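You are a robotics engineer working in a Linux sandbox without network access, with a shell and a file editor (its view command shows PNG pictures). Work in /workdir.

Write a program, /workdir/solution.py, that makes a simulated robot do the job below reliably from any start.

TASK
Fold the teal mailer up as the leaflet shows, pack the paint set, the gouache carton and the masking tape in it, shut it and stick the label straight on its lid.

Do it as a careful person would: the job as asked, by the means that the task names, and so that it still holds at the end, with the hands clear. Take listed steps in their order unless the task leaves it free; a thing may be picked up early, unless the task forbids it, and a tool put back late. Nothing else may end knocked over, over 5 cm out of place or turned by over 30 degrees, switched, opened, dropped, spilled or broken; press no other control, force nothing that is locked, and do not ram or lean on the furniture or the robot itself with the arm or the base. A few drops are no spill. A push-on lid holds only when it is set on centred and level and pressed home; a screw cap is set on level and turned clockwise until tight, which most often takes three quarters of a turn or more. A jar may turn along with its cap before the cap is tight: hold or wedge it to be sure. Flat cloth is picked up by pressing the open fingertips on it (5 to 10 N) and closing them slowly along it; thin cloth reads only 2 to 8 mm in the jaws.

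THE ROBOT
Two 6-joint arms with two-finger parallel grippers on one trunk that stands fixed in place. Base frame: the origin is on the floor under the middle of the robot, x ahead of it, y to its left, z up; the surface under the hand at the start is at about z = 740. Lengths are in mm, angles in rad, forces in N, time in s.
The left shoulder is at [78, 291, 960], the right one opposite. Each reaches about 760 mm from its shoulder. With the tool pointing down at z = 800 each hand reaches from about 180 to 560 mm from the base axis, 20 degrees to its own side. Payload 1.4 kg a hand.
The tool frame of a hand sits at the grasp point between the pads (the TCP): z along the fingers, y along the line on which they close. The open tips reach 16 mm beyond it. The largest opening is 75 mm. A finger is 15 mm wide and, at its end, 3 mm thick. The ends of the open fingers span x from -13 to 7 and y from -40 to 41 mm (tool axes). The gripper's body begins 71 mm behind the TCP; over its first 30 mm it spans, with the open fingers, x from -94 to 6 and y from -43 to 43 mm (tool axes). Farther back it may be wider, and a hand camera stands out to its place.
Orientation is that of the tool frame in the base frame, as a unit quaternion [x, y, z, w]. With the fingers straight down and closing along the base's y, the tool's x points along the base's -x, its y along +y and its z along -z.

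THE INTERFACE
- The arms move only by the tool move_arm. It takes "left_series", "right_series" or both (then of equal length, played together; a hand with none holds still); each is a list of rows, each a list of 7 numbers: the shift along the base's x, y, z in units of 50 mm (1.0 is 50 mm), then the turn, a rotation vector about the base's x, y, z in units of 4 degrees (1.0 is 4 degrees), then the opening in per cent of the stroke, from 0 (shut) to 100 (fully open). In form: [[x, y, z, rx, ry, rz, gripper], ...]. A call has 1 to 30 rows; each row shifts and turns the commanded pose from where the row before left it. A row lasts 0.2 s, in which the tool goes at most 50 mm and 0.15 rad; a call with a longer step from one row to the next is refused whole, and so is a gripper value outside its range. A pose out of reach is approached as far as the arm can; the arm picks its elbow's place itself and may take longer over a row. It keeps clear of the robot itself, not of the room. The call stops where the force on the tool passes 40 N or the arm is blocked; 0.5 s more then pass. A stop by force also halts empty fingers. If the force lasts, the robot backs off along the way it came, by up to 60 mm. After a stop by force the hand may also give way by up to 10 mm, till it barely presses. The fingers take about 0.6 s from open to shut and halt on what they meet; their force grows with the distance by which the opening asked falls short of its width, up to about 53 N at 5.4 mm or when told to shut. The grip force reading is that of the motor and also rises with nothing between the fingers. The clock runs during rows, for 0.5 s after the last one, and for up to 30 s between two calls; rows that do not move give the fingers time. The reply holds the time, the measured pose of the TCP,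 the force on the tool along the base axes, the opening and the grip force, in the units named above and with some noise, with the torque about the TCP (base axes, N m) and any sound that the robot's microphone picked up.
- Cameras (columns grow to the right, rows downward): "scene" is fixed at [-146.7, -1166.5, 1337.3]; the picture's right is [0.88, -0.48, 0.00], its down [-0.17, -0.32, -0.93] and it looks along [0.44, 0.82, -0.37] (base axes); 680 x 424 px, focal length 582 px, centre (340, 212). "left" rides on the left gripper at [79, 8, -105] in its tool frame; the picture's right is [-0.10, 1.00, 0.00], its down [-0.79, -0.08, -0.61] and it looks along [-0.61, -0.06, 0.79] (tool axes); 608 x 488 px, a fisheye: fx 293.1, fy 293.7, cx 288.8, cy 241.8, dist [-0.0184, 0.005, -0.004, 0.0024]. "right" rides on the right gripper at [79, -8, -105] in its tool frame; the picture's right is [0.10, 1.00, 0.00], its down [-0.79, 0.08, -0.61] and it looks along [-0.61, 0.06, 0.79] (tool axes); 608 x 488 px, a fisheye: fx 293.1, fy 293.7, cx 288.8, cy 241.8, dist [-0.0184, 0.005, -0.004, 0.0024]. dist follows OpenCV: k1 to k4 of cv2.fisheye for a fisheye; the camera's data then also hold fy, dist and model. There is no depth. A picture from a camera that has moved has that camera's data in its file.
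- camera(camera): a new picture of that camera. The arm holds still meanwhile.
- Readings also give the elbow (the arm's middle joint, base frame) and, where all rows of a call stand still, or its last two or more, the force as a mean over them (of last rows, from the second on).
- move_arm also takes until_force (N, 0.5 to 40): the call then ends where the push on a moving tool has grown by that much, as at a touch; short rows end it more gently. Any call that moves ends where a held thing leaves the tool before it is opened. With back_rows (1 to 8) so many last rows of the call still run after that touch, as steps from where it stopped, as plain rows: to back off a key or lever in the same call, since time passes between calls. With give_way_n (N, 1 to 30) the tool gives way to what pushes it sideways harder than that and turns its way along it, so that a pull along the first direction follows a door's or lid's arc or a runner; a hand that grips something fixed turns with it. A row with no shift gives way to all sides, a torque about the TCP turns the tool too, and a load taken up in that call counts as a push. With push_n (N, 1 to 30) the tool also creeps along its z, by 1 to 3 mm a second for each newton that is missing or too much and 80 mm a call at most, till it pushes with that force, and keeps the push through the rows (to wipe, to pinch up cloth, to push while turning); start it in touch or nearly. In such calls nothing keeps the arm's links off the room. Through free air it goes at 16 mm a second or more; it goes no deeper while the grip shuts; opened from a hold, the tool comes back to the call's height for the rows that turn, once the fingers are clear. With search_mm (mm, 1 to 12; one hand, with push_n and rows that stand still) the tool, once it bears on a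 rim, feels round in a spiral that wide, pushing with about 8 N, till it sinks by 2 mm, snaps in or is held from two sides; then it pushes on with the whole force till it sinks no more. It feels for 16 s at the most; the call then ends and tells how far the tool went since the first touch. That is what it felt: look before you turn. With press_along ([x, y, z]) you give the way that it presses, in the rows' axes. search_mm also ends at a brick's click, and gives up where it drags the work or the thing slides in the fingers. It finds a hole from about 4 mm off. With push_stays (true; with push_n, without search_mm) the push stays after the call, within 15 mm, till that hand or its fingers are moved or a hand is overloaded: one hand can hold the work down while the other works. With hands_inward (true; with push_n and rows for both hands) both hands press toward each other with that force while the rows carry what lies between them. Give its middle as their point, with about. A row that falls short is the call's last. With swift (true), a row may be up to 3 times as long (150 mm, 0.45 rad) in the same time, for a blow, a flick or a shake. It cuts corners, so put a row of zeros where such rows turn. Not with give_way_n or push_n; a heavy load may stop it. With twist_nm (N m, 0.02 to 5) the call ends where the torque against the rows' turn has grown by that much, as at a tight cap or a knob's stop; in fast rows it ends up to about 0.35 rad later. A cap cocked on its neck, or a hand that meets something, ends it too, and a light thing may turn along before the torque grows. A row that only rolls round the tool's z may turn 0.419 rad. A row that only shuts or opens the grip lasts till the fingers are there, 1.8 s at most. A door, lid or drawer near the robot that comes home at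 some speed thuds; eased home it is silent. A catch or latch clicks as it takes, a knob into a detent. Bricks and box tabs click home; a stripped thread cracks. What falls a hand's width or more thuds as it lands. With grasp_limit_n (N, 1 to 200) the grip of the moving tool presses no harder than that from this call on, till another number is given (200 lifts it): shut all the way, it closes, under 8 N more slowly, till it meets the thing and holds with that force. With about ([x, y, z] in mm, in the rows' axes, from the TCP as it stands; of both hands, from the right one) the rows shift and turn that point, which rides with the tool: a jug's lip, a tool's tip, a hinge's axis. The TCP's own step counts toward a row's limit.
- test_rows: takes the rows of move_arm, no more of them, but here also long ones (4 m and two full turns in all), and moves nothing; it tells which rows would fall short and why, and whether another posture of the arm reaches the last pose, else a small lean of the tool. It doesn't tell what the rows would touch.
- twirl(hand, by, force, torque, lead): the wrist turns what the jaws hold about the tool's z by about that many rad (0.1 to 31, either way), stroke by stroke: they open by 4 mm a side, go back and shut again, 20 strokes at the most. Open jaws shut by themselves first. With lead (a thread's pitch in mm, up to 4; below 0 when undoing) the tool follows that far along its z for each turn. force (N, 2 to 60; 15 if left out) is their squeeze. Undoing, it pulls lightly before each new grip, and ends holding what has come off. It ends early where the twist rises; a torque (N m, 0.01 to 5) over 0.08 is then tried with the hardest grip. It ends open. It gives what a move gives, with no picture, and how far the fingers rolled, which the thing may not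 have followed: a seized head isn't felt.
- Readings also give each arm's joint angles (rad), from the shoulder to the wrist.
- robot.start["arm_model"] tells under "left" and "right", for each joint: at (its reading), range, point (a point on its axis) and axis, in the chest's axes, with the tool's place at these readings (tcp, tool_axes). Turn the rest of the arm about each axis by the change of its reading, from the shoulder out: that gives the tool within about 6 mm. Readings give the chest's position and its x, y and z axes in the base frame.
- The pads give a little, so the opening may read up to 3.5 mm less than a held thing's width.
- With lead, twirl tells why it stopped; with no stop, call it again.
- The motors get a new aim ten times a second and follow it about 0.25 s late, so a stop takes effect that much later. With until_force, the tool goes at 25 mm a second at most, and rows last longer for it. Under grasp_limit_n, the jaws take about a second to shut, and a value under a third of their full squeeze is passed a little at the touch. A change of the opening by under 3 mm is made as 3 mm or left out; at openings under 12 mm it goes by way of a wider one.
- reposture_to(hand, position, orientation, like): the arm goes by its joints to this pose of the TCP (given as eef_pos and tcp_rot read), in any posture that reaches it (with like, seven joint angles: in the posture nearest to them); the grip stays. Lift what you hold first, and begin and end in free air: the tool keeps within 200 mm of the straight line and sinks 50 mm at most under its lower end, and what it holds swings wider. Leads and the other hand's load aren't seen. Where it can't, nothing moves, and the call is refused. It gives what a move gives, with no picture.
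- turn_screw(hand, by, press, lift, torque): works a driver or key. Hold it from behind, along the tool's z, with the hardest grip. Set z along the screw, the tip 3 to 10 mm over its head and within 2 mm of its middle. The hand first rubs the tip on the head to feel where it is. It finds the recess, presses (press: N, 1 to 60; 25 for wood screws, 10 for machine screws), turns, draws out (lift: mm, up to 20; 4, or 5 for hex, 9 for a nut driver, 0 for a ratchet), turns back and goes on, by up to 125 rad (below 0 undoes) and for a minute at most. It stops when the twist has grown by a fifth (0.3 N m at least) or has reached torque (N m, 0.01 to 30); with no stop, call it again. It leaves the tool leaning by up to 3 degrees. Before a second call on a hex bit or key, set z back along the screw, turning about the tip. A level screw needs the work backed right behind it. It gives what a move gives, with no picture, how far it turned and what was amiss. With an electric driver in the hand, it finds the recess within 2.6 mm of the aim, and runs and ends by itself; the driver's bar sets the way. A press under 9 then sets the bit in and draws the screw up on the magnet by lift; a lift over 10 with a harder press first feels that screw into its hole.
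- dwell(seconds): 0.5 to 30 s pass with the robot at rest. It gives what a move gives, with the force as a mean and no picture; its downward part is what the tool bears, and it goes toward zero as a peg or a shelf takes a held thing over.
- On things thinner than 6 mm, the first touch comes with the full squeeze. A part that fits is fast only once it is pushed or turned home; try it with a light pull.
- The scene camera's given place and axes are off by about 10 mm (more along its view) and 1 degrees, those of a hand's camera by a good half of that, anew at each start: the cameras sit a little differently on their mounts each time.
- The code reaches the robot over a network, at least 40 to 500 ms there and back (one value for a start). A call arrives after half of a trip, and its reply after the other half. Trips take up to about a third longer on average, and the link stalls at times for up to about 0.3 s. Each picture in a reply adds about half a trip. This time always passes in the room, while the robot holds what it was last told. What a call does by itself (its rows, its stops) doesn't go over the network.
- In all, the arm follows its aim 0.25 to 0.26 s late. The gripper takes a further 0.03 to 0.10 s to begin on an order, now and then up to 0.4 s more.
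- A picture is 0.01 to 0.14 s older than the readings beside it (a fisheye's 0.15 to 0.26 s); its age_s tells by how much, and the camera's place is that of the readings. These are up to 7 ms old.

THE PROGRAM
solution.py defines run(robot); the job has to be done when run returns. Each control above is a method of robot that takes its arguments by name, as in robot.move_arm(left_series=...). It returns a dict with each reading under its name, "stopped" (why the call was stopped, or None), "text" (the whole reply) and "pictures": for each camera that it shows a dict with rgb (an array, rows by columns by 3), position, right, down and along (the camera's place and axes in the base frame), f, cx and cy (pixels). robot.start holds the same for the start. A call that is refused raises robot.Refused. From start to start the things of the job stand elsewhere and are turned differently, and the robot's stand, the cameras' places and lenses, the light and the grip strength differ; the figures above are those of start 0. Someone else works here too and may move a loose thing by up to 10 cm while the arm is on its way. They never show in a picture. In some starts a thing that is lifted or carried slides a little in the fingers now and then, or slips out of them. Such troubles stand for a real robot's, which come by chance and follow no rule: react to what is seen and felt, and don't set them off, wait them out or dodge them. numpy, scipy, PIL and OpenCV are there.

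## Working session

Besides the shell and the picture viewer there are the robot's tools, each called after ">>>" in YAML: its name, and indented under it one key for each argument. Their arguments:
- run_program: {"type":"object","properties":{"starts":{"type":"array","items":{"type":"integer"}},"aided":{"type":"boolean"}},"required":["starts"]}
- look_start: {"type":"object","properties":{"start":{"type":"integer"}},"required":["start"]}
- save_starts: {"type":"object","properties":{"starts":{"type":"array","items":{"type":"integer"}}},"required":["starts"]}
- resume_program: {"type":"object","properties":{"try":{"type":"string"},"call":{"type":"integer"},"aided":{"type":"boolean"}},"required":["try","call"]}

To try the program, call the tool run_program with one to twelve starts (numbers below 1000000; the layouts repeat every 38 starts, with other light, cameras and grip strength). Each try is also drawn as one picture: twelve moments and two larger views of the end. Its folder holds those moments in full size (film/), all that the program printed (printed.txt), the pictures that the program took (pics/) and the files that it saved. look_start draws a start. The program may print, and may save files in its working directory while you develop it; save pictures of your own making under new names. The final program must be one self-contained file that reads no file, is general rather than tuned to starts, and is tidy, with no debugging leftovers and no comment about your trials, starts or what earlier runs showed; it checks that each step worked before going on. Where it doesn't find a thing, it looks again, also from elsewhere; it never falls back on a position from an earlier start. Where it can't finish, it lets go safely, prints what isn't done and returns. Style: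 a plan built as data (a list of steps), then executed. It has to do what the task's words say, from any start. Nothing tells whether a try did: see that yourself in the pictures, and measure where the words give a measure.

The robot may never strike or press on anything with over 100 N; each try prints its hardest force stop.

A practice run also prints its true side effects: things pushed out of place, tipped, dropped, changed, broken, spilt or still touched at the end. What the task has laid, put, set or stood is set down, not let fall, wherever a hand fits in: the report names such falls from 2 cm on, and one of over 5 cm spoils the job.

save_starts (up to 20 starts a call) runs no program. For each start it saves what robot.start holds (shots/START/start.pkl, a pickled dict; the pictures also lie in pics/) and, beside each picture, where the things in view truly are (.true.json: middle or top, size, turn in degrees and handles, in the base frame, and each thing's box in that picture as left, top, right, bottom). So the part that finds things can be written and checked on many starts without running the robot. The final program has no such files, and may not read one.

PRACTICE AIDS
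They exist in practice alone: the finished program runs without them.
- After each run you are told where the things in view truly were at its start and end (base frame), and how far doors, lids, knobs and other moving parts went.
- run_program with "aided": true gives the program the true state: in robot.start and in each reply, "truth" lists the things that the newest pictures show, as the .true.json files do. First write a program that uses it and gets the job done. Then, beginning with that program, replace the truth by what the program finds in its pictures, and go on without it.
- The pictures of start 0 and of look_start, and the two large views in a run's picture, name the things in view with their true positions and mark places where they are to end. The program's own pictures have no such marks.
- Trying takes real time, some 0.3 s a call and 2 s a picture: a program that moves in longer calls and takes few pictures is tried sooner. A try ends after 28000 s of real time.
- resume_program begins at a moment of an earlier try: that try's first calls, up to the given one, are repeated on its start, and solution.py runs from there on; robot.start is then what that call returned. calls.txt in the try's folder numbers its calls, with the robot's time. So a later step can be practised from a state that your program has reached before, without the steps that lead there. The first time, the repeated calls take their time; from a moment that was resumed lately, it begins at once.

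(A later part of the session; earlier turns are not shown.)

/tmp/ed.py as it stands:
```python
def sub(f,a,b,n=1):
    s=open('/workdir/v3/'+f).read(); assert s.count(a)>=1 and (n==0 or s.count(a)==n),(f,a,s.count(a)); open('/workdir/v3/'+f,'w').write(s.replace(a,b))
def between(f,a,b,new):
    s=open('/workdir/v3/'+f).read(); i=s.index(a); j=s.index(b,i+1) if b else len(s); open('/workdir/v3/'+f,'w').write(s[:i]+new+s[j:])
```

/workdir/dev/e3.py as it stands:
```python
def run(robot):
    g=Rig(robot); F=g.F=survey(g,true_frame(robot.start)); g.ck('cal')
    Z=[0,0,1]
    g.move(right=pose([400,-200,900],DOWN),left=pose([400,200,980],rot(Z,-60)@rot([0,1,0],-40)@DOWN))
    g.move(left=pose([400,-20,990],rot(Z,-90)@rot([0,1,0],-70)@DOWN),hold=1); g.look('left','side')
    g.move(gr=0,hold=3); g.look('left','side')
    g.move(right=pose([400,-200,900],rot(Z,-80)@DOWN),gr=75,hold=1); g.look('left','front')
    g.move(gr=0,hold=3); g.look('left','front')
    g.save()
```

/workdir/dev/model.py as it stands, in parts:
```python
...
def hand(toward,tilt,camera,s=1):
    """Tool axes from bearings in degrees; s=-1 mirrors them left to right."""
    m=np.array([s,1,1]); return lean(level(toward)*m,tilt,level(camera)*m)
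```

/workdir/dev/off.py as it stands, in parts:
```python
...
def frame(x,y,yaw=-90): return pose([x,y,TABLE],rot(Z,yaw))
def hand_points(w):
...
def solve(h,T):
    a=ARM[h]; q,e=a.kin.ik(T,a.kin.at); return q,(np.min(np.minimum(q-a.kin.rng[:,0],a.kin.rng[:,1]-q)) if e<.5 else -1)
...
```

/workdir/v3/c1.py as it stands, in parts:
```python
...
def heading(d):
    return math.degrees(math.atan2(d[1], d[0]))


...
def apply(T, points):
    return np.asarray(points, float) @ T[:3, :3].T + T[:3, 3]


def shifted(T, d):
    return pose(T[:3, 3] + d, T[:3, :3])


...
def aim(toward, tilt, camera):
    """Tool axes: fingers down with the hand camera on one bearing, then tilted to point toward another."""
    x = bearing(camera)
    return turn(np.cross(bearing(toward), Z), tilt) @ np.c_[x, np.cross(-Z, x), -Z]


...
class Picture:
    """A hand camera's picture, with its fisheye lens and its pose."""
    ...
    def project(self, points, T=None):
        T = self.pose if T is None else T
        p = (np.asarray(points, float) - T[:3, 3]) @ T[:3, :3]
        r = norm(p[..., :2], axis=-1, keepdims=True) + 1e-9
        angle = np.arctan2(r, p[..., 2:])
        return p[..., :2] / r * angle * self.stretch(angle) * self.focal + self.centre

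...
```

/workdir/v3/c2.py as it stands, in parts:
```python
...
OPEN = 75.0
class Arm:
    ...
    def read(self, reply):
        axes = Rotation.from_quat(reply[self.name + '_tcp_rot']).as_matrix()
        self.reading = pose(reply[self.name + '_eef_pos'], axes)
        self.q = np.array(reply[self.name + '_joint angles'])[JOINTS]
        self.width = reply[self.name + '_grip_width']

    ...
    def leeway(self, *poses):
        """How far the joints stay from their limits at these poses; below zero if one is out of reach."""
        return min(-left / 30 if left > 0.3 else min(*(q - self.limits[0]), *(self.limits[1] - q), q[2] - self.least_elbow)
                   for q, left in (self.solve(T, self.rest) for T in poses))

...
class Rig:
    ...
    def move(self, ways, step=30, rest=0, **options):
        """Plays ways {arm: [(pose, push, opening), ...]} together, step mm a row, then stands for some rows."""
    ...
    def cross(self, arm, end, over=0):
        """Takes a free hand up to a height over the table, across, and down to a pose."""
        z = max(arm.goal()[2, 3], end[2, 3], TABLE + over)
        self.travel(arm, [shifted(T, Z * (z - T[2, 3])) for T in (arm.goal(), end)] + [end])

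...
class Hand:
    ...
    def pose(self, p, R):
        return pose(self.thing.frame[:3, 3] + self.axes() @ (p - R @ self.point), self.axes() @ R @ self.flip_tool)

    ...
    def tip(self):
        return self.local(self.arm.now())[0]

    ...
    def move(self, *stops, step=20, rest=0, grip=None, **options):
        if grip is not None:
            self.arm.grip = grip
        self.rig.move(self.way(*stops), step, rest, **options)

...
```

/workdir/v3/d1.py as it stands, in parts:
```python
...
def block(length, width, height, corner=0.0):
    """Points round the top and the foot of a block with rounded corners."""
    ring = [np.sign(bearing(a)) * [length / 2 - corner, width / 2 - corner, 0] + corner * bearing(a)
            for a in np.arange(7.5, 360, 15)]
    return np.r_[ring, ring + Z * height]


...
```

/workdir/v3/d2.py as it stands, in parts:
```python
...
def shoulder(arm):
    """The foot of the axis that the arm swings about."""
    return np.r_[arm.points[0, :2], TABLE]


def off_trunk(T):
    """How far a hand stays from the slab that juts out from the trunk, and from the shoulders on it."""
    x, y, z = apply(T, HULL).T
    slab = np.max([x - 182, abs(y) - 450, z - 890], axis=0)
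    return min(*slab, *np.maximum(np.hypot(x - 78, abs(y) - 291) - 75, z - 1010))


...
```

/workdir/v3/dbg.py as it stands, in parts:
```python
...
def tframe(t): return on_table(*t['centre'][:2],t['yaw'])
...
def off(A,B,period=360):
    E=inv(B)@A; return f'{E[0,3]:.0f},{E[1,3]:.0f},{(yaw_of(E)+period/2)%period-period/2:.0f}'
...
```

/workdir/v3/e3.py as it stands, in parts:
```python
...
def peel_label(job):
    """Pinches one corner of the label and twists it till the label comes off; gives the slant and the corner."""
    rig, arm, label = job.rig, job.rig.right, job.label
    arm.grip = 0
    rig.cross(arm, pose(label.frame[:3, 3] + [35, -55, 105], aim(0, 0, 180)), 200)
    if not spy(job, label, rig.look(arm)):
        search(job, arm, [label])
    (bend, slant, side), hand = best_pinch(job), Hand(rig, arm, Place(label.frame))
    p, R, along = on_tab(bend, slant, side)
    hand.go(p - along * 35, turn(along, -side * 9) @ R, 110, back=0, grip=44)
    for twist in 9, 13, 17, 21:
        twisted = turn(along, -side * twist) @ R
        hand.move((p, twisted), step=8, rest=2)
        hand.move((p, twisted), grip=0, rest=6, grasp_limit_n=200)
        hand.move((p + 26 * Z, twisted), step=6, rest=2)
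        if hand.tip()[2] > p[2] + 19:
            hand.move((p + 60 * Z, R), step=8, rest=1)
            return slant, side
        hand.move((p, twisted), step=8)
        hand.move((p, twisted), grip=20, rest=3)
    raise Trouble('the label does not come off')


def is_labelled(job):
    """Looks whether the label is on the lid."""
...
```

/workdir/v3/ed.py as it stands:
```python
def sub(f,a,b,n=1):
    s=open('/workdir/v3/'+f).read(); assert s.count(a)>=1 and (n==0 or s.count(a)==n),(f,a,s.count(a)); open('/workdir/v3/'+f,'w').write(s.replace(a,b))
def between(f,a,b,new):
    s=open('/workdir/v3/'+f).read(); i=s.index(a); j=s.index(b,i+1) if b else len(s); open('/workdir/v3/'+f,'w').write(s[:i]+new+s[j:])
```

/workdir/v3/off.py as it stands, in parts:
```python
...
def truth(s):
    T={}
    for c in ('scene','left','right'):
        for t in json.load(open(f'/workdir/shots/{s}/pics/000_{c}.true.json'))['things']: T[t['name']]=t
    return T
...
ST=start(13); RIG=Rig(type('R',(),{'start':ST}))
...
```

```bash
cd /workdir/v3 && cat dbg.py dry.py drypatch.py
```

```text
# ================================================================ development harness
import sys,types,pickle,glob,traceback,os,time
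np.set_printoptions(precision=1,suppress=True,linewidth=200)
NAMES={'front wall':'front','back wall':'back','lid':'lid','tuck flap':'flap'}
for s_,n_ in {1:'right',-1:'left'}.items():
    for k_,v_ in {'front ear':'front ear','back ear':'back ear','lid wing':'wing','outer wall':'outer','wall top':'top','inner wall':'inner'}.items(): NAMES[n_+' '+k_]=(v_,s_)
def short(n): return n[:2] if isinstance(n,str) else ''.join(w[0] for w in n[0].split()).upper()+('r' if n[1]>0 else 'l')
HAND_BALLS=np.array([[-4,0,0,10],[-14,0,-22,22],[-25,0,-48,32],[-62,0,-58,24],[-18,20,-85,26],[-18,-20,-85,26],[-70,20,-85,26],[-70,-20,-85,26],[-44,0,-125,32],[-44,0,-166,36],[75,0,-115,22],[45,0,-125,12],[15,0,-125,12]],float)
GUARD=np.array([[0,-3,-4,7,8],[0,-86,-5,-57,11],[0,-2,28,-58,9],[0,-2,-28,-58,9],[0,-38,-6,-132,19],[0,-89,35,-71,7],[0,-85,-38,-86,8],[0,-43,0,-162,34],[0,91,0,-118,7],[0,48,0,-117,7],
  [1,34,-3,-13,29],[2,-1,9,-1,49],[2,-9,-42,71,23],[2,-17,-39,12,26],[1,-30,2,-4,31],[3,-3,7,-10,47],[3,-4,8,22,44],[3,-2,-32,65,32],[3,0,-27,107,37],[3,-12,-30,142,38],[3,-24,-32,178,39],[3,0,0,224,46],[3,-11,3,266,56],[3,-41,-45,212,49]],float)
def _axes(z,x):
    z=unit(z); x=unit(x-z*(x@z)); return np.c_[x,np.cross(z,x),z]
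def gap(A,B): return (norm(A[:,None,:3]-B[None,:,:3],axis=2)-A[:,None,3]-B[None,:,3]).min()
def guard(a,q):
    T,P,A=a.nominal(q); F=np.array([T,pose(P[4],_axes(A[5],A[4])),pose(P[3],_axes(A[4],A[3])),pose(P[3],_axes(P[2]-P[3],A[3]))])[GUARD[:,0].astype(int)]
    return np.c_[np.einsum('kij,kj->ki',F[:,:3,:3],GUARD[:,1:4])+F[:,:3,3],GUARD[:,4]]
def balls(a,q,real=True):
    T=a.actual(q)[0] if real else a.nominal(q)[0]
    return np.c_[apply(T,HAND_BALLS[:,:3]),HAND_BALLS[:,3]]
def hand_points(w):
    P=[]
    for z,x0,t in zip(*[np.interp(np.linspace(15,-57,19),[-57,-40,-20,0,15],v) for v in ([-57,-40,-20,0,15],[-100,-58,-39,-20,-8],[22,16,9,5,3])]):
        for x in np.linspace(x0,5,max(3,int((5-x0)/8))):
            for s in (1,-1): P+=[(x,s*w/2,z),(x,s*(w/2+t),z)]
    P+=[(x,y,z) for x in np.linspace(-94,6,9) for y in np.linspace(-43,43,7) for z in (-63,-90)]
    P+=[(-44+30*math.cos(a),30*math.sin(a),z) for a in np.arange(8)*math.pi/4 for z in (-110,-140,-170,-195)]
    P+=[(x,y,z) for x in (62,88) for y in (-22,0,22) for z in (-98,-130)]
    return np.array(P,float)
from scipy.spatial import cKDTree
import functools
@functools.lru_cache(None)
def cloud(w):
    P=list(hand_points(w))+[(x,y,z) for x in np.linspace(-94,6,11) for y in np.linspace(-43,43,10) for z in (-63,-76,-89,-102) if z in (-63,-102) or x in (-94,6) or abs(y)==43]
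    P+=[(x,y,-122) for x in range(0,70,10) for y in (-10,10)]+[(x,y,z) for x in (62,75,88) for y in (-22,-11,0,11,22) for z in (-98,-114,-130)]
    P+=[(-44+33*cos(a),33*sin(a),z) for a in range(0,360,24) for z in range(-110,-200,-12)]
    P=np.array(P,float); return P,cKDTree(P)
def apart(A,wa,B,wb):
    return cloud(5*round(wa/5))[1].query(apply(inv(A)@B,cloud(5*round(wb/5))[0]),distance_upper_bound=60)[0].min().clip(0,60)-3
def panel_gap(P,angles,name):
    L=apply(inv(panel_pose(name,angles)),P); a=np.array(PANELS[name][3],float); d=np.roll(a,-1,0)-a; r=L[:,None,:2]-a
    t=np.clip((r*d).sum(2)/(d*d).sum(1),0,1); e=norm(r-t[...,None]*d,axis=2).min(1)
    cross=((r[...,1]<0)!=(r[...,1]<d[:,1]))&(r[...,0]<d[:,0]*r[...,1]/(d[:,1]+1e-9)); e[cross.sum(1)%2==1]=0
    return np.hypot(e,np.maximum(np.abs(L[:,2]-1.5)-1.5,0))
def clear(T,w,angles,skip=25,below=12):
    H=hand_points(w); P=apply(T,H[H[:,2]<15-skip])
    d={short(n):panel_gap(P,angles,n).min() for n in PANELS}; d['table']=P[:,2].min()
    return {n:round(v) for n,v in sorted(d.items(),key=lambda t:t[1])[:3] if v<below}
class Spy:
    def __init__(s,robot):
        s.robot=robot; s.start=robot.start; s.calls=0; s.A={}; s.F=None; s.things={}; s.shown={}; s.t=0; s.see(robot.start); s.file=open('trace.txt','w'); s.warn={}; s.pics=[]; s.sounds=[]
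    def see(s,r):
        s.t=r.get('time',s.t)
        if 'left_joint angles' in r: s.last=r; s.moved=s.calls
        for t in r.get('truth') or []:
            n=t['name'].replace('teal mailer ',''); s.things[n]=t
            if n in NAMES and 'now' in t: s.A[NAMES[n]]=t['now']
            if n=='teal mailer': s.F=t
    def state(s,full=False):
        d={short(n):round(v) for n,v in s.A.items()}
        if s.F: d['@']=(*[round(c) for c in s.F['centre']],round(s.F['yaw']),round(s.F.get('tilt',0)))
        o=' '.join(f'{k}={v}'.replace(' ','') for k,v in d.items() if (v if full else v!=s.shown.get(k,0))); s.shown=d; return o
    def log(s,*a): print(*a,file=s.file,flush=True)
    def __getattr__(s,name):
        if name=='Refused': return s.robot.Refused
        def call(**kw):
            r=getattr(s.robot,name)(**kw); s.calls+=1; s.see(r); return r
        return call
SPY=None; JOB=None
def note(*a): SPY.log('   #',*a)
def say(*a): print(*a); SPY.log('   ##',*a)
_row=Arm.row; _send=Rig.send; _look=Rig.look
def row(a,T,push,grip):
    r=_row(a,T,push,grip); a.__dict__.setdefault('_rows',[]).append((a.target,a.target+a.bend,grip)); return r
def send(g,rows,options):
    n=max(map(len,rows.values())); Q=[a.__dict__.pop('_rows',None) or [(a.target,a.target+a.bend,a.grip)]*n for a in g.arms]; w=[]
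    gs=min(apart(*[v for a,q in zip(g.arms,Q) for v in (a.actual(q[i][0])[0],q[i][2])]) for i in range(n)); gc=min(gap(*(guard(a,q[i][1]) for a,q in zip(g.arms,Q))) for i in range(n))
    if gs<10 or gc<10: w.append(f'GAP{gs:.0f}/{gc:.0f}')
    for a,q in zip(g.arms,Q):
        if a.name+'_series' not in rows: continue
        qc=np.array([x[1] for x in q]); lim=np.minimum(qc-a.limits[0],a.limits[1]-qc).min(0)
        if lim.min()<.02: w.append(f'{a.name[0]}JOINT{lim.argmin()}')
        B=np.concatenate([balls(a,x,False) for x in qc])
        if 'DRY' in globals() and JOB.mailer.frame is not None:
            Fi=inv(JOB.mailer.frame); A=JOB.mailer.angles; hits={}
            for i,x in enumerate(q):
                T=Fi@a.actual(x[0])[0]
                for k,v in clear(T,x[2],A,0 if TRAVEL else 35,12 if TRAVEL else 3).items(): hits[k]=min(hits.get(k,(99,)),(v,i))
                G=guard(a,x[0])[10:]; P=apply(Fi,G[:,:3]); v=min([(panel_gap(P,A,k)-G[:,3]).min() for k in PANELS]+[(P[:,2]-G[:,3]).min()])
                if v<10: hits['arm']=min(hits.get('arm',(99,)),(round(v),i))
            if hits: w.append(a.name[0]+'HIT '+' '.join(f'{k}:{v}@{i}' for k,(v,i) in hits.items()))
        b=min(off_trunk(a.nominal(x)[0]) for x in qc)
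        if b<5: w.append(a.name[0]+f'BODY{b:.0f}')
    try:
        r=_send(g,rows,options)
        if r: w.append(f'HALT{r}')
        if 'of reach' in SPY.last['text']: w.append('SHORT')
        return r
    except Trouble as e: w.append('STOP '+str(e)[:75]+' '.join(l[58:140] for l in SPY.last['text'].split('\n') if 'of reach' in l)); raise
    finally:
        F=JOB.mailer.frame if JOB.mailer.frame is not None else np.eye(4); o=[]
        for a in g.arms:
            if a.name+'_series' not in rows: continue
            T=inv(F)@a.now(); p=apply(T,a.point); e=p-apply(inv(F)@a.goal(),a.point); f=F[:3,:3].T@a.push
            i=lambda v:','.join(f'{x:.0f}' for x in v)
            o.append(f'{a.name[0].upper()} {i(p)} e{i(e)}'+(f' f{i(f)}' if norm(f) else '')+f' w{a.width:.0f}')
            c=clear(T,a.width,SPY.A or JOB.mailer.angles,below=4)
            if c: o.append('!'+','.join(c))
        if 'label' in SPY.things and JOB.mailer.angles['lid']>80: w.append(result().split('label=')[-1].split(' ')[0])
        snd=[l for l in SPY.last['text'].split('\n') if 'sound' in l.lower() or 'heard' in l.lower()]
        SPY.log(SPY.calls,*o,'|',SPY.state(),*w,*snd)
        if w: SPY.warn[SPY.calls]=w
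def look(g,a):
    p=_look(g,a); SPY.pics.append(dict(call=SPY.calls,arm=a.name,data=dict(p.__dict__,rgb=cv2.imencode('.jpg',p.rgb[...,::-1],[cv2.IMWRITE_JPEG_QUALITY,97,cv2.IMWRITE_JPEG_SAMPLING_FACTOR,cv2.IMWRITE_JPEG_SAMPLING_FACTOR_444])[1]),gauge=getattr(JOB,'gauge',None),A=dict(SPY.A),F=SPY.F,frame=JOB.mailer.frame,angles=dict(JOB.mailer.angles),things=dict(SPY.things),tools={b.name:(b.now(),b.width) for b in g.arms})); return p
TRAVEL=False; _travel=Rig.travel
def travel(g,*a,**k):
    global TRAVEL
    TRAVEL=True
    try: _travel(g,*a,**k)
    finally: TRAVEL=False
Rig.travel=travel
Arm.row=row; Rig.send=send; Rig.look=look
_m=types.ModuleType('sol'); sys.modules['sol']=_m
for _k,_v in list(globals().items()):
    if isinstance(_v,type) and _v.__module__==Arm.__module__ and _v is not Arm: setattr(_m,_k,_v); _v.__module__='sol'
_m.Arm=Arm; Arm.__module__='sol'
def ck(name):
    r=JOB.rig.robot; JOB.rig.robot=None
    pickle.dump((JOB,SPY.moved,SPY.A,SPY.F,SPY.things),open(f'ck_{name}.pkl','wb')); JOB.rig.robot=r
    print(name,SPY.moved,stamp(SPY.last),file=open('cks.txt','a'))
def stamp(r): return '_'.join(f'{v:.2f}' for v in [*r['left_joint angles'],*r['right_joint angles'],r['time']])
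def begin(robot):
    """A fresh job, or the checkpoint of an earlier try that matches the readings."""
    global SPY,JOB
    SPY=Spy(robot); k=0
    if robot.start['time']>1:
        now=np.array(stamp(robot.start).split('_'),float); best=[]
        for f in sorted(glob.glob('/workdir/runs/*/cks.txt'))[-60:]:
            for l in open(f):
                n,c,s=l.split(); d=np.array(s.split('_'),float)-now; best.append((abs(d[:-1]).sum()+abs(d[-1])/100,f,n))
        d,f,n=min(best,key=lambda b:(b[0],-float(b[2]))); k=int(n.split('.')[0]); print('resume',f.split('/')[-2],n,round(d,2))
        JOB,SPY.calls,SPY.A,SPY.F,SPY.things=pickle.load(open(f.replace('cks.txt',f'ck_{n}.pkl'),'rb')); JOB.rig.robot=SPY; SPY.state(); SPY.moved=SPY.calls
    else: JOB=Job(SPY)
    if 'DRY' in globals(): robot.bind(JOB)
    return k
def tframe(t): return on_table(*t['centre'][:2],t['yaw'])
def true_frame(): return getattr(JOB,'gauge',np.eye(4))@tframe(SPY.F)
def off(A,B,period=360):
    E=inv(B)@A; return f'{E[0,3]:.0f},{E[1,3]:.0f},{(yaw_of(E)+period/2)%period-period/2:.0f}'
_locate=Mailer.locate; _spy=spy
def locate(m,picture,free):
    t=time.process_time(); ok=_locate(m,picture,free)
    if SPY.F: SPY.log('   # SEE' if ok else '   # BLIND',off(m.frame,true_frame()),*[f'{short(n)}={m.angles[n]:.0f}/{SPY.A.get(n,0):.0f}' for n in PANELS if abs(m.angles[n]-SPY.A.get(n,0))>(3 if n in free else 12)],*[f't{time.process_time()-t:.1f}']*(time.process_time()-t>1))
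    else: SPY.log('   # SEE' if ok else '   # BLIND',off(m.frame,on_table(0,0,0)),*[f'{short(n)}={m.angles[n]:.0f}' for n in free])
    return ok
def spy(job,thing,*a):
    ok=_spy(job,thing,*a)
    if ok: SPY.log('   # SPY',thing.name[:5],off(thing.frame,getattr(JOB,'gauge',np.eye(4))@tframe(SPY.things[thing.name]) if thing.name in SPY.things else on_table(0,0,0),1 if thing.round else 180))
    return ok
Mailer.locate=locate
_le=label_error
def label_error(job,*a):
    E=_le(job,*a); SPY.log('   # LAB',off(inv(E)@job.mailer.frame,job.mailer.frame),'true',result().split('label=')[-1].split(' ')[0]); return E
def result():
    if not SPY.F: return ''
    F=tframe(SPY.F)
    return ' '.join(f"{n[:5]}={off(tframe(t),F,180)},z{t['centre'][2]-740:.0f},t{t.get('tilt',0):.0f}" for n,t in SPY.things.items() if n in ('label',*JOB.goods))
STOP=99; GIVE_UP=99
def experiment(robot):
    first=begin(robot); line=[]; fails=0
    for k,step in list(enumerate(PLAN))[first:STOP]:
        n=[0,0]
        def act(*a):
            n[0]+=1; SPY.log('   # ACT',k,step.act.__name__,*step.args); step.act(*a)
            if k==0 and SPY.F: JOB.gauge=JOB.mailer.frame@inv(tframe(SPY.F))
        def done(*a):
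            ck(f'{k}.{n[1]}'); n[1]+=1; return step.done(*a)
        c=SPY.moved; SPY.log(f'   # STEP{k}',step.words,SPY.state(True))
        try: ok=carry_out(JOB,step._replace(act=act,done=done,tries=min(step.tries,GIVE_UP) if k>3 else step.tries))
        finally: print(f'{k}@{c}'+(f'x{n[0]}' if n[0]!=1 else ''),end=' ')
        if not ok: say('FAILED',step.words); return
    ck(f'{k+1}.0')
    if STOP>=len(PLAN): JOB.let_go()
def run(robot):
    try: experiment(robot)
    except Trouble as e: say('TROUBLE',e)
    except Exception as e: SPY.log(traceback.format_exc()); say('CRASH',repr(e)[:100])
    finally:
        if SPY:
            say('END',SPY.calls,f't{SPY.t:.0f}',SPY.state(True),result()); pickle.dump(SPY.pics,open('pics.pkl','wb'))
"""Kinematic dry run of ../solution.py on a layout"""
import sys,os,pickle,json,glob,numpy as np
S=int(sys.argv[1]); src=open('/workdir/solution.py').read(); ns={'__name__':'solx','S':S}
os.makedirs(f'/tmp/dry/{S}',exist_ok=True); os.chdir(f'/tmp/dry/{S}')
exec(compile(src,'/workdir/solution.py','exec'),ns); ns['DRY']=True
Rot=ns['Rotation']; st=pickle.load(open(f'/workdir/shots/{S}/start.pkl','rb')); st.pop('truth',None)
ns['TRUE']={t['name']:t for c in ('scene','left','right') for t in json.load(open(f'/workdir/shots/{S}/pics/000_{c}.true.json'))['things']}
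def callers():
    f,out=sys._getframe(),{}
    while f: out.setdefault(f.f_code.co_name,f.f_locals); f=f.f_back
    return out
class Mock:
    start=st; t=0; held={}
    def bind(s,job): s.g=job.rig
    def reply(s):
        r=dict(time=round(s.t,1),stopped=None,text='',truth=[],pictures=st['pictures']); C=callers(); r['text']='click'*('roll_wall' in C)
        for a in s.g.arms:
            h=a.name; q=a.target+a.bend*(1 if 'peel_label' in C else ns['FLEX']/(1+ns['FLEX'])); T=a.nominal(q)[0]
            r[h+'_eef_pos']=T[:3,3]; r[h+'_tcp_rot']=Rot.from_matrix(T[:3,:3]).as_quat(); r[h+'_joint angles']=np.insert(q,2,0)
            if a.grip>0: s.held[h]=0
            elif 'pinch' in C and C['pinch']['self'].arm is a and 'go' not in C: s.held[h]=np.mean(C['pinch']['widths'])
            elif 'pick' in C and h=='left': s.held[h]=C['pick']['thing'].size[1]-1
            elif 'hold_back_ear' in C: s.held[h]=2.5
            r[h+'_grip_width']=max(a.grip,s.held.get(h,0)); r[h+'_force']=[0,0,0]; r[h+'_grip_force']=0; r[h+'_ft_torque']=[0,0,0]
        return r
    def move_arm(s,left_series=None,right_series=None,**kw):
        s.t+=.7+.2*len(left_series or right_series); return s.reply()
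    def camera(s,camera): return s.reply()
    class Refused(Exception): pass
    def reposture_to(s,**k): return s.reply()
    def dwell(s,seconds): return s.reply()
exec(open('/workdir/v3/drypatch.py').read(),ns)
ns['run'](Mock())
def _cal(job):
    job.mailer.frame=tframe(TRUE['teal mailer']); job.calibrated=True
    for t in [*job.goods.values(),job.label]: t.frame=shifted(tframe(TRUE[t.name]),Z*75*(t is job.label))
PLAN[0]=PLAN[0]._replace(act=_cal)
Mailer.locate=lambda *a:True
def spy(*a): return True
def find_thing(*a): return np.eye(4) if hasattr(JOB,'stuck') else None
def _stick(job): stick_label(job); job.stuck=True
PLAN[-2]=PLAN[-2]._replace(act=_stick)
_room=Room.__init__
def _r(s,pictures,loose,feeder):
    fs=[f for f in sorted(glob.glob('/workdir/runs/*/ck_2.0.pkl')) if int(f.split('/')[-2].split('start')[1])%38==S]
    if fs:
        j=pickle.load(open(fs[-1],'rb'))[0]; s.__dict__.update(j.room.__dict__); JOB.mailer.frame=j.mailer.frame; JOB.label.frame=j.label.frame
        for n in j.goods: JOB.goods[n].frame=j.goods[n].frame
    elif os.path.exists(f'/workdir/runs/126_start{S}'):
        P=[]
        for d in pickle.load(open(f'/workdir/runs/126_start{S}/pics.pkl','rb'))[-6:]: P.append(Picture.__new__(Picture)); P[-1].__dict__.update(d['data'])
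        _room(s,P,loose,feeder)
    else: s.edge=200; s.clear=Clearance((FLOOR_PLAN[...,0]>640)|covered_by(feeder))
Room.__init__=_r
def label_error(*a): return np.eye(4)
```

```bash
cd /workdir/v3 && cat > /tmp/e.py <<'EOF'
from ed import *
sub('e3.py',"""    arm.grip = 0
    rig.cross(arm, pose(label.frame[:3, 3] + [35, -55, 105], aim(0, 0, 180)), 200)
""","""    d, arm.grip = label.frame[:3, 3] - shoulder(arm), 0
    tilt = np.interp(norm(d[:2]), [330, 520], [0, 25])
    rig.cross(arm, pose(label.frame[:3, 3] + [30 - 1.6 * tilt, -55, 105 + tilt], aim(heading(d), 8 + tilt, 180)), 200)
""")
sub('e3.py',"""        hand.move((p, twisted), grip=0, rest=6, grasp_limit_n=200)
        hand.move((p + 26 * Z, twisted), step=6, rest=2)
        if hand.tip()[2] > p[2] + 19:
            hand.move((p + 60 * Z, R), step=8, rest=1)
            return slant, side
        hand.move((p, twisted), step=8)
        hand.move((p, twisted), grip=20, rest=3)
""","""        hand.move((p, twisted), grip=0, rest=6, grasp_limit_n=200)
        too_deep = arm.width > 2
        if not too_deep:
            hand.move((p + 26 * Z, twisted), step=6, rest=2)
            if hand.tip()[2] > p[2] + 19:
                hand.move((p + 60 * Z, R), step=8, rest=1)
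                return slant, side
            hand.move((p, twisted), step=8)
        hand.move((p, twisted), grip=min(arm.width + 20, OPEN), rest=3)
        p = p - 8 * along * too_deep
""")
EOF
PYTHONPATH=. python3 /tmp/e.py; cat > /tmp/t.py <<'EOF'
exec(open('/workdir/v3/off.py').read())
arm=RIG.right; pic=Picture(ST['pictures']['right'])
for s in range(38):
    t=truth(s)['label']; F=shifted(tframe(t),Z*75); d=F[:3,3]-shoulder(arm)
    tilt=np.interp(norm(d[:2]),[330,520],[0,25])
    T=pose(F[:3,3]+[30-1.6*tilt,-55,105+tilt],aim(heading(d),8+tilt,180))
    q,e=arm.solve(T,arm.rest)
    uv=pic.project(apply(F,block(80,66,0)),T@arm.mount); fing=pic.project(apply(T,hand_points(0)[hand_points(0)[:,2]>-30]),T@arm.mount)
    print(s,F[:2,3].round(),round(norm(d[:2])),'lee%.2f q2 %.2f trunk%.0f'%(arm.leeway(T),q[2],off_trunk(T)),uv.min(0).round(),uv.max(0).round(),'fing %.0f'%norm(uv[:,None]-fing[None],axis=2).min())
EOF
python3 /tmp/t.py; grep -h "^[0-9]* R .*" /workdir/runs/149_start{1,4,5,6,7,22,25,33}/trace.txt | head -0; for s in 1 4 5 6 7 22 25 33; do sed -n '/ACT 21/,/SEE/p' /workdir/runs/149_start$s/trace.txt | grep -o " w[-0-9]*" | tr -d '\n'; echo; done
```

```text
0 [ 513. -452.] 478 lee0.71 q2 1.22 trunk194 [342.  60.] [458. 143.] fing 90
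1 [ 580. -297.] 520 lee0.82 q2 1.24 trunk243 [303.  27.] [438. 126.] fing 120
2 [ 456. -281.] 397 lee0.60 q2 1.45 trunk168 [304.  53.] [424. 148.] fing 69
3 [ 401. -458.] 376 lee0.54 q2 1.39 trunk131 [318.  49.] [455. 169.] fing 89
4 [ 452. -267.] 393 lee0.60 q2 1.46 trunk166 [297.  36.] [431. 157.] fing 88
5 [ 484. -357.] 428 lee0.64 q2 1.35 trunk183 [320.  63.] [436. 140.] fing 78
6 [ 486. -448.] 451 lee0.67 q2 1.26 trunk177 [329.  50.] [460. 154.] fing 93
7 [ 330. -360.] 277 lee0.56 q2 1.77 trunk119 [312.  61.] [431. 160.] fing 61
8 [ 319. -498.] 326 lee0.49 q2 1.49 trunk121 [318.  65.] [440. 167.] fing 62
9 [ 312. -317.] 253 lee0.58 q2 1.90 trunk103 [303.  42.] [440. 168.] fing 92
10 [ 358. -238.] 304 lee0.55 q2 1.73 trunk119 [296.  39.] [432. 168.] fing 86
11 [ 473. -305.] 413 lee0.62 q2 1.40 trunk178 [316.  55.] [434. 142.] fing 79
12 [ 447. -337.] 389 lee0.58 q2 1.42 trunk163 [320.  63.] [435. 145.] fing 72
13 [ 300. -432.] 274 lee0.56 q2 1.76 trunk120 [323.  72.] [437. 157.] fing 62
14 [ 545. -421.] 500 lee0.76 q2 1.20 trunk217 [339.  55.] [455. 135.] fing 96
15 [ 428. -431.] 391 lee0.57 q2 1.37 trunk145 [328.  69.] [444. 150.] fing 72
16 [ 517. -345.] 459 lee0.70 q2 1.31 trunk203 [313.  51.] [433. 138.] fing 83
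17 [ 433. -482.] 415 lee0.60 q2 1.31 trunk141 [323.  47.] [460. 168.] fing 105
18 [ 382. -344.] 325 lee0.50 q2 1.54 trunk129 [308.  56.] [432. 162.] fing 61
19 [ 376. -400.] 332 lee0.49 q2 1.49 trunk123 [312.  51.] [444. 166.] fing 78
20 [ 342. -421.] 307 lee0.52 q2 1.60 trunk120 [317.  65.] [433. 160.] fing 62
21 [ 374. -454.] 350 lee0.51 q2 1.44 trunk118 [314.  47.] [451. 172.] fing 90
22 [ 424. -365.] 370 lee0.54 q2 1.44 trunk149 [307.  40.] [441. 166.] fing 89
23 [ 358. -337.] 300 lee0.53 q2 1.67 trunk119 [309.  59.] [430. 160.] fing 61
24 [ 439. -332.] 380 lee0.57 q2 1.44 trunk158 [317.  66.] [432. 146.] fing 70
25 [ 446. -528.] 448 lee0.65 q2 1.24 trunk142 [335.  62.] [463. 161.] fing 88
26 [ 578. -307.] 518 lee0.81 q2 1.24 trunk242 [311.  35.] [439. 124.] fing 109
27 [ 328. -534.] 356 lee0.52 q2 1.42 trunk127 [335.  73.] [449. 164.] fing 66
28 [ 403. -427.] 366 lee0.53 q2 1.42 trunk136 [312.  43.] [447. 170.] fing 93
29 [ 481. -413.] 436 lee0.64 q2 1.31 trunk178 [324.  50.] [454. 152.] fing 89
30 [ 515. -353.] 458 lee0.69 q2 1.30 trunk202 [316.  44.] [446. 143.] fing 96
31 [ 473. -345.] 416 lee0.62 q2 1.38 trunk177 [322.  59.] [438. 143.] fing 78
32 [ 451. -386.] 400 lee0.59 q2 1.38 trunk162 [321.  66.] [437. 147.] fing 73
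33 [ 456. -259.] 398 lee0.61 q2 1.46 trunk168 [297.  38.] [433. 154.] fing 99
34 [ 534. -320.] 475 lee0.73 q2 1.30 trunk214 [306.  32.] [441. 140.] fing 111
35 [ 551. -470.] 520 lee0.72 q2 1.14 trunk217 [336.  55.] [460. 137.] fing 101
36 [ 498. -370.] 444 lee0.66 q2 1.32 trunk191 [318.  58.] [434. 140.] fing 80
37 [ 345. -411.] 306 lee0.52 q2 1.61 trunk120 [308.  43.] [445. 173.] fing 93
 w0 w44 w44 w0 w0 w0
 w0 w44 w44 w0 w0 w0
 w0 w44 w44 w0 w0 w0
 w0 w44 w44 w5 w5 w4 w20 w20 w4 w4 w4 w20 w20 w6 w5 w5 w20 w20 w6 w6 w5 w20 w0 w0 w0 w0 w20 w20 w20 w20 w0 w0 w44 w44 w5 w0 w0 w0 w0 w0
 w0 w44 w44 w0 w0 w0
 w0 w44 w44 w0 w0 w0
 w0 w44 w44 w0 w0 w0
 w0 w44 w44 w0 w0 w0
```

```bash
cd /workdir/v3 && for s in 1 22 3; do sed -n '/ACT 20/,/STEP21/p' /workdir/runs/149_start$s/trace.txt | head -34 | grep -o "^[0-9]*\| [LR] \|e-\?[0-9]*,[-0-9,]*\|li=[0-9]*\|fl=[0-9]*" | tr -d '\n' | sed 's/\([0-9]\{3\}\) /;\1 /g' | cut -c1-1200; echo; done; cat e2.py | sed -n 1,200p
```

```text
;496 L e-1,0,-1;497 R e-2,-4,-3;498 R e0,-3,-3;499 L e-2,0,-1;500 L e-2,1,-1;501 L e2,-1,-1;502 R e-2,5,5li=32;503 R e-4,12,12li=30;504 R e-2,8,5li=37;505 R e-2,6,3li=40;506 R e-1,1,-1li=45;507 R e0,1,-1li=55;508 R e0,1,-1;509 L e-1,1,-1;510 L e-0,-1,-0 R e-2,4,4fl=102li=52;511 L e-0,-1,-1 R e-1,5,2;512 L e-0,-1,-1 R e-1,5,3fl=103;513 L e-0,0,-1 R e-1,4,2fl=104li=53;514 L e2,-4,0 R e-1,3,2fl=111li=57;515 L e1,-2,-2 R e-0,2,0fl=114li=58;516 L e-1,-2,-0 R e-0,3,3fl=116li=62;517 L e-2,-1,-3 R e0,1,1fl=118li=64;518 L e-4,1,-2 R e-1,3,3li=68;519 L e-2,-2,-3 R e-0,1,-1fl=116li=71;520 L e-2,-2,-3 R e-0,1,0;521 L e-2,-1,-2 R e-1,2,2li=75;522 L e-1,-1,-2 R e0,2,2fl=115;523 L e-1,-1,-3 R e-1,1,1fl=114li=77;524 L e-1,0,-0fl=100li=78;525 L e-1,0,-1fl=99li=79;526 R e-0,2,4fl=90li=91;527 R e0,4,5;528 R e-0,4,6

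;524 L e2,-4,0;525 R e0,-1,-2;526 R e0,-1,2;527 L e2,-4,-0;528 L e4,-4,1;529 L e6,-3,1;530 R e2,8,7li=28;531 R e-1,15,14li=27;532 R e-1,11,7li=33;533 R e-0,6,2li=39;534 R e-1,3,1li=42;535 R e-0,2,0li=53;536 R e-0,2,0;537 L e4,-2,0;538 L e4,-4,-0 R e0,5,4fl=105li=49;539 L e5,-4,1 R e-0,5,3fl=106;540 L e1,-1,-0 R e-1,5,3fl=108;541 L e0,-1,-1 R e-2,4,2fl=110li=51;542 L e-1,-4,-2 R e-1,2,0fl=118li=55;543 L e-1,-2,-3 R e-1,2,0fl=121;544 L e-1,1,-1 R e-1,4,4fl=125li=59;545 L e-2,0,-1 R e-0,4,5fl=124;546 L e-1,-1,-1 R e-1,4,5;547 L e-1,0,-1 R e-1,3,4li=60;548 L e-3,-2,-4 R e-1,3,2fl=122li=69;549 L e-4,-2,-5 R e-1,2,1fl=123li=71;550 L e-4,-1,-4 R e-1,3,3fl=122li=75;551 L e-3,-2,-3 R e-1,2,1li=77;552 L e-3,-2,-3 R e-1,2,1;553 L e-3,-2,-3 R e-1,2,1;554 L e4,-5,2fl=97li=82;555 L e3,-3,-1fl=96li=83;556 R e3,1,5fl=89li=91

;517 L e-3,1,5;518 R e-2,1,0fl=69;519 R e-0,1,2;520 L e-1,-1,1;521 L e-2,-0,1;522 L e0,0,3;523 R e-1,11,9li=28;524 R e-1,18,14;525 R e-2,13,9li=34;526 R e-2,5,2li=45;527 R e-1,1,-1li=48;528 R e-1,5,5li=52fl=70;529 R e-1,4,4;530 R e-1,3,4;531 R e-1,4,5;532 R e-1,4,5;533 L e-7,-6,-5li=46fl=50;534 L e-2,-3,2 R e-0,10,6li=32fl=74;535 L e-1,-2,1 R e-0,9,6;536 L e-1,-3,-2 R e-1,9,6fl=77;537 L e-1,-1,-2 R e-1,9,6li=31;538 L e-0,-4,-2 R e-2,13,6fl=90;539 L e-1,-3,-2 R e-2,13,6li=30fl=92;540 L e-1,-3,-3 R e-2,12,6li=29fl=94;541 L e-2,-1,-2 R e-2,11,6li=28fl=96;542 L e-1,-2,-0 R e-2,12,9li=29fl=103;543 L e-1,-2,-2 R e-1,10,7fl=106;544 L e-1,1,-1 R e-1,11,8li=28fl=108;545 L e-1,1,-1 R e-1,12,8;546 L e-1,0,1 R e-2,16,10li=30;547 L e-1,1,1 R e-1,16,9fl=109;548 L e-0,-1,-1 R e-1,14,8fl=111;549 L e-1,-0,-1 R e-1,14,8



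# ---------------------------------------------------------------- handling the goods

GRIP_HEIGHT = 7.0
PACKING_GRIPS = [(tilt, 0) for tilt in (12, 20, 28)]
MOVING_GRIPS = [(tilt, roll) for tilt in (-32, -24, 0, 12, 28, 40) for roll in (0, -10, 10)]


def grip_pose(frame, grip, up=0):
    """The tool pose that takes a thing across its width; a grip is a tilt along the thing and a roll across it."""
    R = turn(X, grip[1]) @ aim(0, grip[0], 180)
    return frame @ pose(Z * (GRIP_HEIGHT + up + abs(grip[1]) / 3) - R @ TIP, R)


def best_grip(job, thing, frame, grips):
    """How good the best grip on a thing at a frame is, the frame in which it is taken, and the grip."""
    others = Clearance(covered_by(*[apply(other.frame, other.points) for other in job.goods.values() if other is not thing]))
    fingers = np.array([(x, side * (thing.size[1] / 2 + 16), 0) for x in (-8, 22) for side in SIDES])

    def merit(frame, grip):
        poses = [grip_pose(frame, grip, up) for up in (0, 60)]
        body = apply(poses[0], area(-94, 0, -43, 43) - 72 * Z)
        room = min(others(apply(frame, fingers)).min(), job.room.clear(body).min() + 25, *[4 * off_trunk(T) - 20 for T in poses])
        return min(job.rig.left.leeway(*poses), 0.4) - (abs(grip[0]) + 2 * abs(grip[1])) / 200 + min(room, 0) / 40

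    return max(((merit(F, grip), F, grip) for F in thing.alike(frame) for grip in grips), key=lambda option: option[0])


def pick(job, thing, grips):
    """Takes up one of the goods with the left hand; gives the grip."""
    rig, arm = job.rig, job.rig.left
    for _ in range(4):
        _, frame, grip = best_grip(job, thing, thing.frame, grips)
        arm.grip = OPEN
        rig.cross(arm, grip_pose(frame, grip, 60), 140)
        if not spy(job, thing, rig.look(arm)):
            search(job, arm, [thing])
        seen = min(thing.alike(thing.frame), key=lambda F: norm(difference(F, frame)[1]))
        if agree(seen, frame, 15, 16) and arm.goal()[2, 3] < TABLE + 120:
            break
    else:
        raise Trouble(f'the {thing.name} does not stay in place')
    hand = Hand(rig, arm, Place(seen))
    p, R = hand.local(grip_pose(seen, grip))
    opening = min(thing.size[1] + 24, OPEN)
    hand.move((p + Z * 28, R, ZERO, opening), step=15, rest=1)
    hand.move((p, R), step=8, rest=1)
    hand.move((p, R), grip=0, rest=7, grasp_limit_n=thing.squeeze)
    if not -7 < arm.width - thing.size[1] < 4:
        raise Trouble(f'the jaws shut to {arm.width:.0f} mm on the {thing.name}')
    arm.holding = True
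    hand.move((p + Z * 38, R))
    return grip


def put(job, thing, frame, grip, over, gap):
    """Sets the thing in the left hand down at a frame, and opens the jaws by a gap."""
    arm = job.rig.left
    hand = Hand(job.rig, arm, Place(frame))
    p, R = hand.local(grip_pose(frame, grip))
    hand.go(p + Z * over, R, back=0)
    hand.move((p + Z * 12, R), step=12, rest=1)
    hand.move((p, R, -Z), step=4, rest=1)
    arm.holding, thing.frame = False, frame
    hand.move((p, R), grip=min(arm.width + gap, OPEN), rest=5)
    hand.move((p + Z * max(over, 55), R), step=12)


def in_the_way(job):
    """The goods that lie where the mailer is to be folded, or that cannot be gripped for packing, the nearest first."""
    def hinders(thing):
        if thing in job.aside and agree(thing.frame, job.aside[thing], 20, 181):
            return False
        return job.work_area(apply(thing.frame, thing.points)).min() < 0 or best_grip(job, thing, thing.frame, PACKING_GRIPS)[0] < 0.02

    return sorted(filter(hinders, job.goods.values()), key=lambda thing: norm(thing.frame[:3, 3] - shoulder(job.rig.left)))


def set_aside(job):
    """Moves the nearest of the goods that are in the way to a free place."""
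    arm, thing = job.rig.left, in_the_way(job)[0]
    grip = pick(job, thing, MOVING_GRIPS)
    others = Clearance(covered_by(job.mailer.points(), *[
        apply(other.frame, other.points) for other in job.goods.values() if other is not thing]))
    x, y, _ = thing.size / 2
    shapes, grips = [area(-x, x, -y - more, y + more) for more in (0, 25)], [grip, PACKING_GRIPS[0]]

    def crowding(frame):
        body, fingers = (apply(frame, points) for points in shapes)
        r = norm(frame[:3, 3] - shoulder(arm))
        lack = [10 - job.work_area(body).min(), 25 - job.room.clear(fingers).min(), 15 - others(fingers).min(),
                70 - job.room.clear(apply(frame, [X * 60])).min(), max(job.room.edge + 25, 215) - body[:, 0].min(), r - 470, 230 - r,
                *[18 - off_trunk(grip_pose(frame, g)) for g in grips]]
        return 10 * np.maximum(lack, 0).sum() + abs(frame[1, 3] - 380) + abs(r - 350) / 2

    frames = [on_table(x, y, heading([x, y] - shoulder(arm)[:2]) + more)
              for x in range(260, 561, 20) for y in range(200, 601, 20) for more in (-30, 0, 30)]
    job.aside[thing] = next(F for F in sorted(frames, key=crowding) if arm.leeway(*[grip_pose(F, g) for g in grips]) > 0.15)
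    put(job, thing, job.aside[thing], grip, 38, 16)
    arm.grip = OPEN
    if not spy(job, thing, job.rig.look(arm)):
        search(job, arm, [thing])


# ---------------------------------------------------------------- folding

FRONT_EARS, BACK_EARS = ([(name, side) for side in SIDES] for name in ('front ear', 'back ear'))
LID = ['back', 'lid', 'flap']


def is_at(job, station):
    """Looks whether the mailer lies at a station."""
    mailer = job.mailer
    arm = job.rig.left if station == 'sideways' and mailer.frame[1, 3] > 20 else job.rig.right
    job.stand_by(job.rig.arms[arm is job.rig.left])
    job.sight(arm, *LID * (station != 'sideways'))
    return agree(mailer.frame, job.stations[station], 18, 4)


def carry_blank(job):
    """Slides the blank a stretch of its way, between two fingertips that stand in opposite nooks of its outline."""
    rig, start = job.rig, job.mailer.frame
    goods = Clearance(covered_by(*[apply(thing.frame, thing.points) for thing in job.goods.values()]))
    pair, frames = route(rig.arms, job.room, goods, start, job.stations['sideways'])
    seats, end = pair[:, 0], frames[-1]
    inward = np.outer(SIDES, unit(seats[1] - seats[0]))

    def ways(*stops, pulls=(ZERO, ZERO)):
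        return {arm: [(standing(arm, apply(F, seat + out * off + Z * z)), F[:3, :3] @ d * squeeze - 2.5 * Z * (z == 0) + pull, 0)
                      for F, off, z, squeeze in stops] for arm, (seat, out), d, pull in zip(rig.arms, pair, inward, pulls)}

    def lags(frame):
        tips, wanted = np.array([apply(arm.now(), TIP) for arm in rig.arms]), apply(frame, seats)
        spin = turn(Z, heading(wanted[1] - wanted[0]) - heading(tips[1] - tips[0]))
        return (apply(about(tips.mean(0), spin), tips) - tips + (wanted - tips).mean(0)) * [1, 1, 0]

    for arm, ((T, _, _),) in ways((start, 16, 40, 0)).items():
        arm.point, arm.grip = TIP, 0
        rig.cross(arm, T, 110)
    rig.move(ways((start, 16, 10, 0), (start, 16, 0, 0)), step=10, rest=1)
    rig.move(ways((start, 0, 0, 3.5)), step=6, rest=1)
    drags = np.array([2.5, 2.5])
    for frame in frames + [end] * 3:
        ahead = np.array([capped(lag / 10, 1) for lag in lags(frame)])
        if frame is end and norm(ahead, axis=1).max() < 0.5:
            break
        rig.move(ways((frame, 0, 0, 3.5), pulls=(ahead - 0.2 * Z) * drags[:, None]), step=12)
        more = [lag @ way / (way @ arm.give() @ way + 1) for arm, lag, way in zip(rig.arms, lags(frame), ahead)]
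        drags = np.clip(drags + np.clip(more, -2, 2), 0, 8)
    end = shifted(end, -lags(end).mean(0))
    rig.move(ways((end, 0, 0, 0), (end, 16, 4, 0), (end, 16, 50, 0)), step=15)
    job.mailer.frame = end


def arc(crease, out, angle, r):
    """A point r from a crease on the outer face of a panel at this angle, the face's normal and the way up the panel."""
    up = bearing(out) * cos(angle) + Z * sin(angle)
    normal = Z * cos(angle) - bearing(out) * sin(angle)
    return np.r_[crease, BOARD / 2] + up * r - normal * BOARD / 2, normal, up


def pad(R, out, opening):
    """The end of the pad of the finger that lies toward a bearing."""
    return TIP + Y * np.sign(R[:, 1] @ bearing(out)) * opening / 2


def prise(hand, crease, out, width, R, push, top):
    """Presses a pad against a flat panel's cut edge and takes it up by friction, so that a gap stays under it."""
    edge, _, n = arc(crease, out, 0, width)
    hand.work_with(pad(R, out, 45))
    hand.go(edge + n * 10 + Z * 10, R, 60, grip=45)
    hand.move((edge + n * 9, R, -4 * Z), (edge, R, -3 * n - 4 * Z), (edge, R, -push * n - 3 * Z), step=4, rest=1)
    hand.work_with(hand.point + R.T @ (edge - hand.tip()))
    stayed = hand.stroke([(*arc(crease, out, top * k / 5, width), R) for k in range(1, 6)], 110 / width, push / 2, push)
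    p = hand.tip()
    hand.move((p, R), (p + n * 25 + Z * 2, R), (p + n * 50 - Z * 15 * (width > 100), R))
    if not stayed:
        raise Trouble('the pad slid off the edge')


def front_stands(job):
    job.sight(job.rig.right, 'front', *FRONT_EARS)
    return job.mailer.angles['front'] > 74


def raise_front(job):
    """The left hand holds the base down; the right one gets under the front wall and folds it far over."""
    (hand, holder), angles, crease = job.hands(1), job.mailer.angles, (-26, -56.5)

    def axes(angle):
        return aim(90, np.interp(angle, [90, 150], [28, 45]), 180)

    holder.press((-26, 18, BOARD), aim(270, 50, 180), (0, -5, -25))
    if angles['front'] < 8:
        prise(hand, crease, 270, 54.5, aim(90, 9, 180), 12, 27)
    R = axes(0)
    hand.work_with(pad(R, 270, 20))
    hand.go(np.array([-26, -121, 12]), R, 30, back=0, grip=20)
    hand.move(([-26, -121, 2], R, -3 * Z), ([-26, -107, 2], R, 5 * Y - 2 * Z), step=4, rest=1)
```

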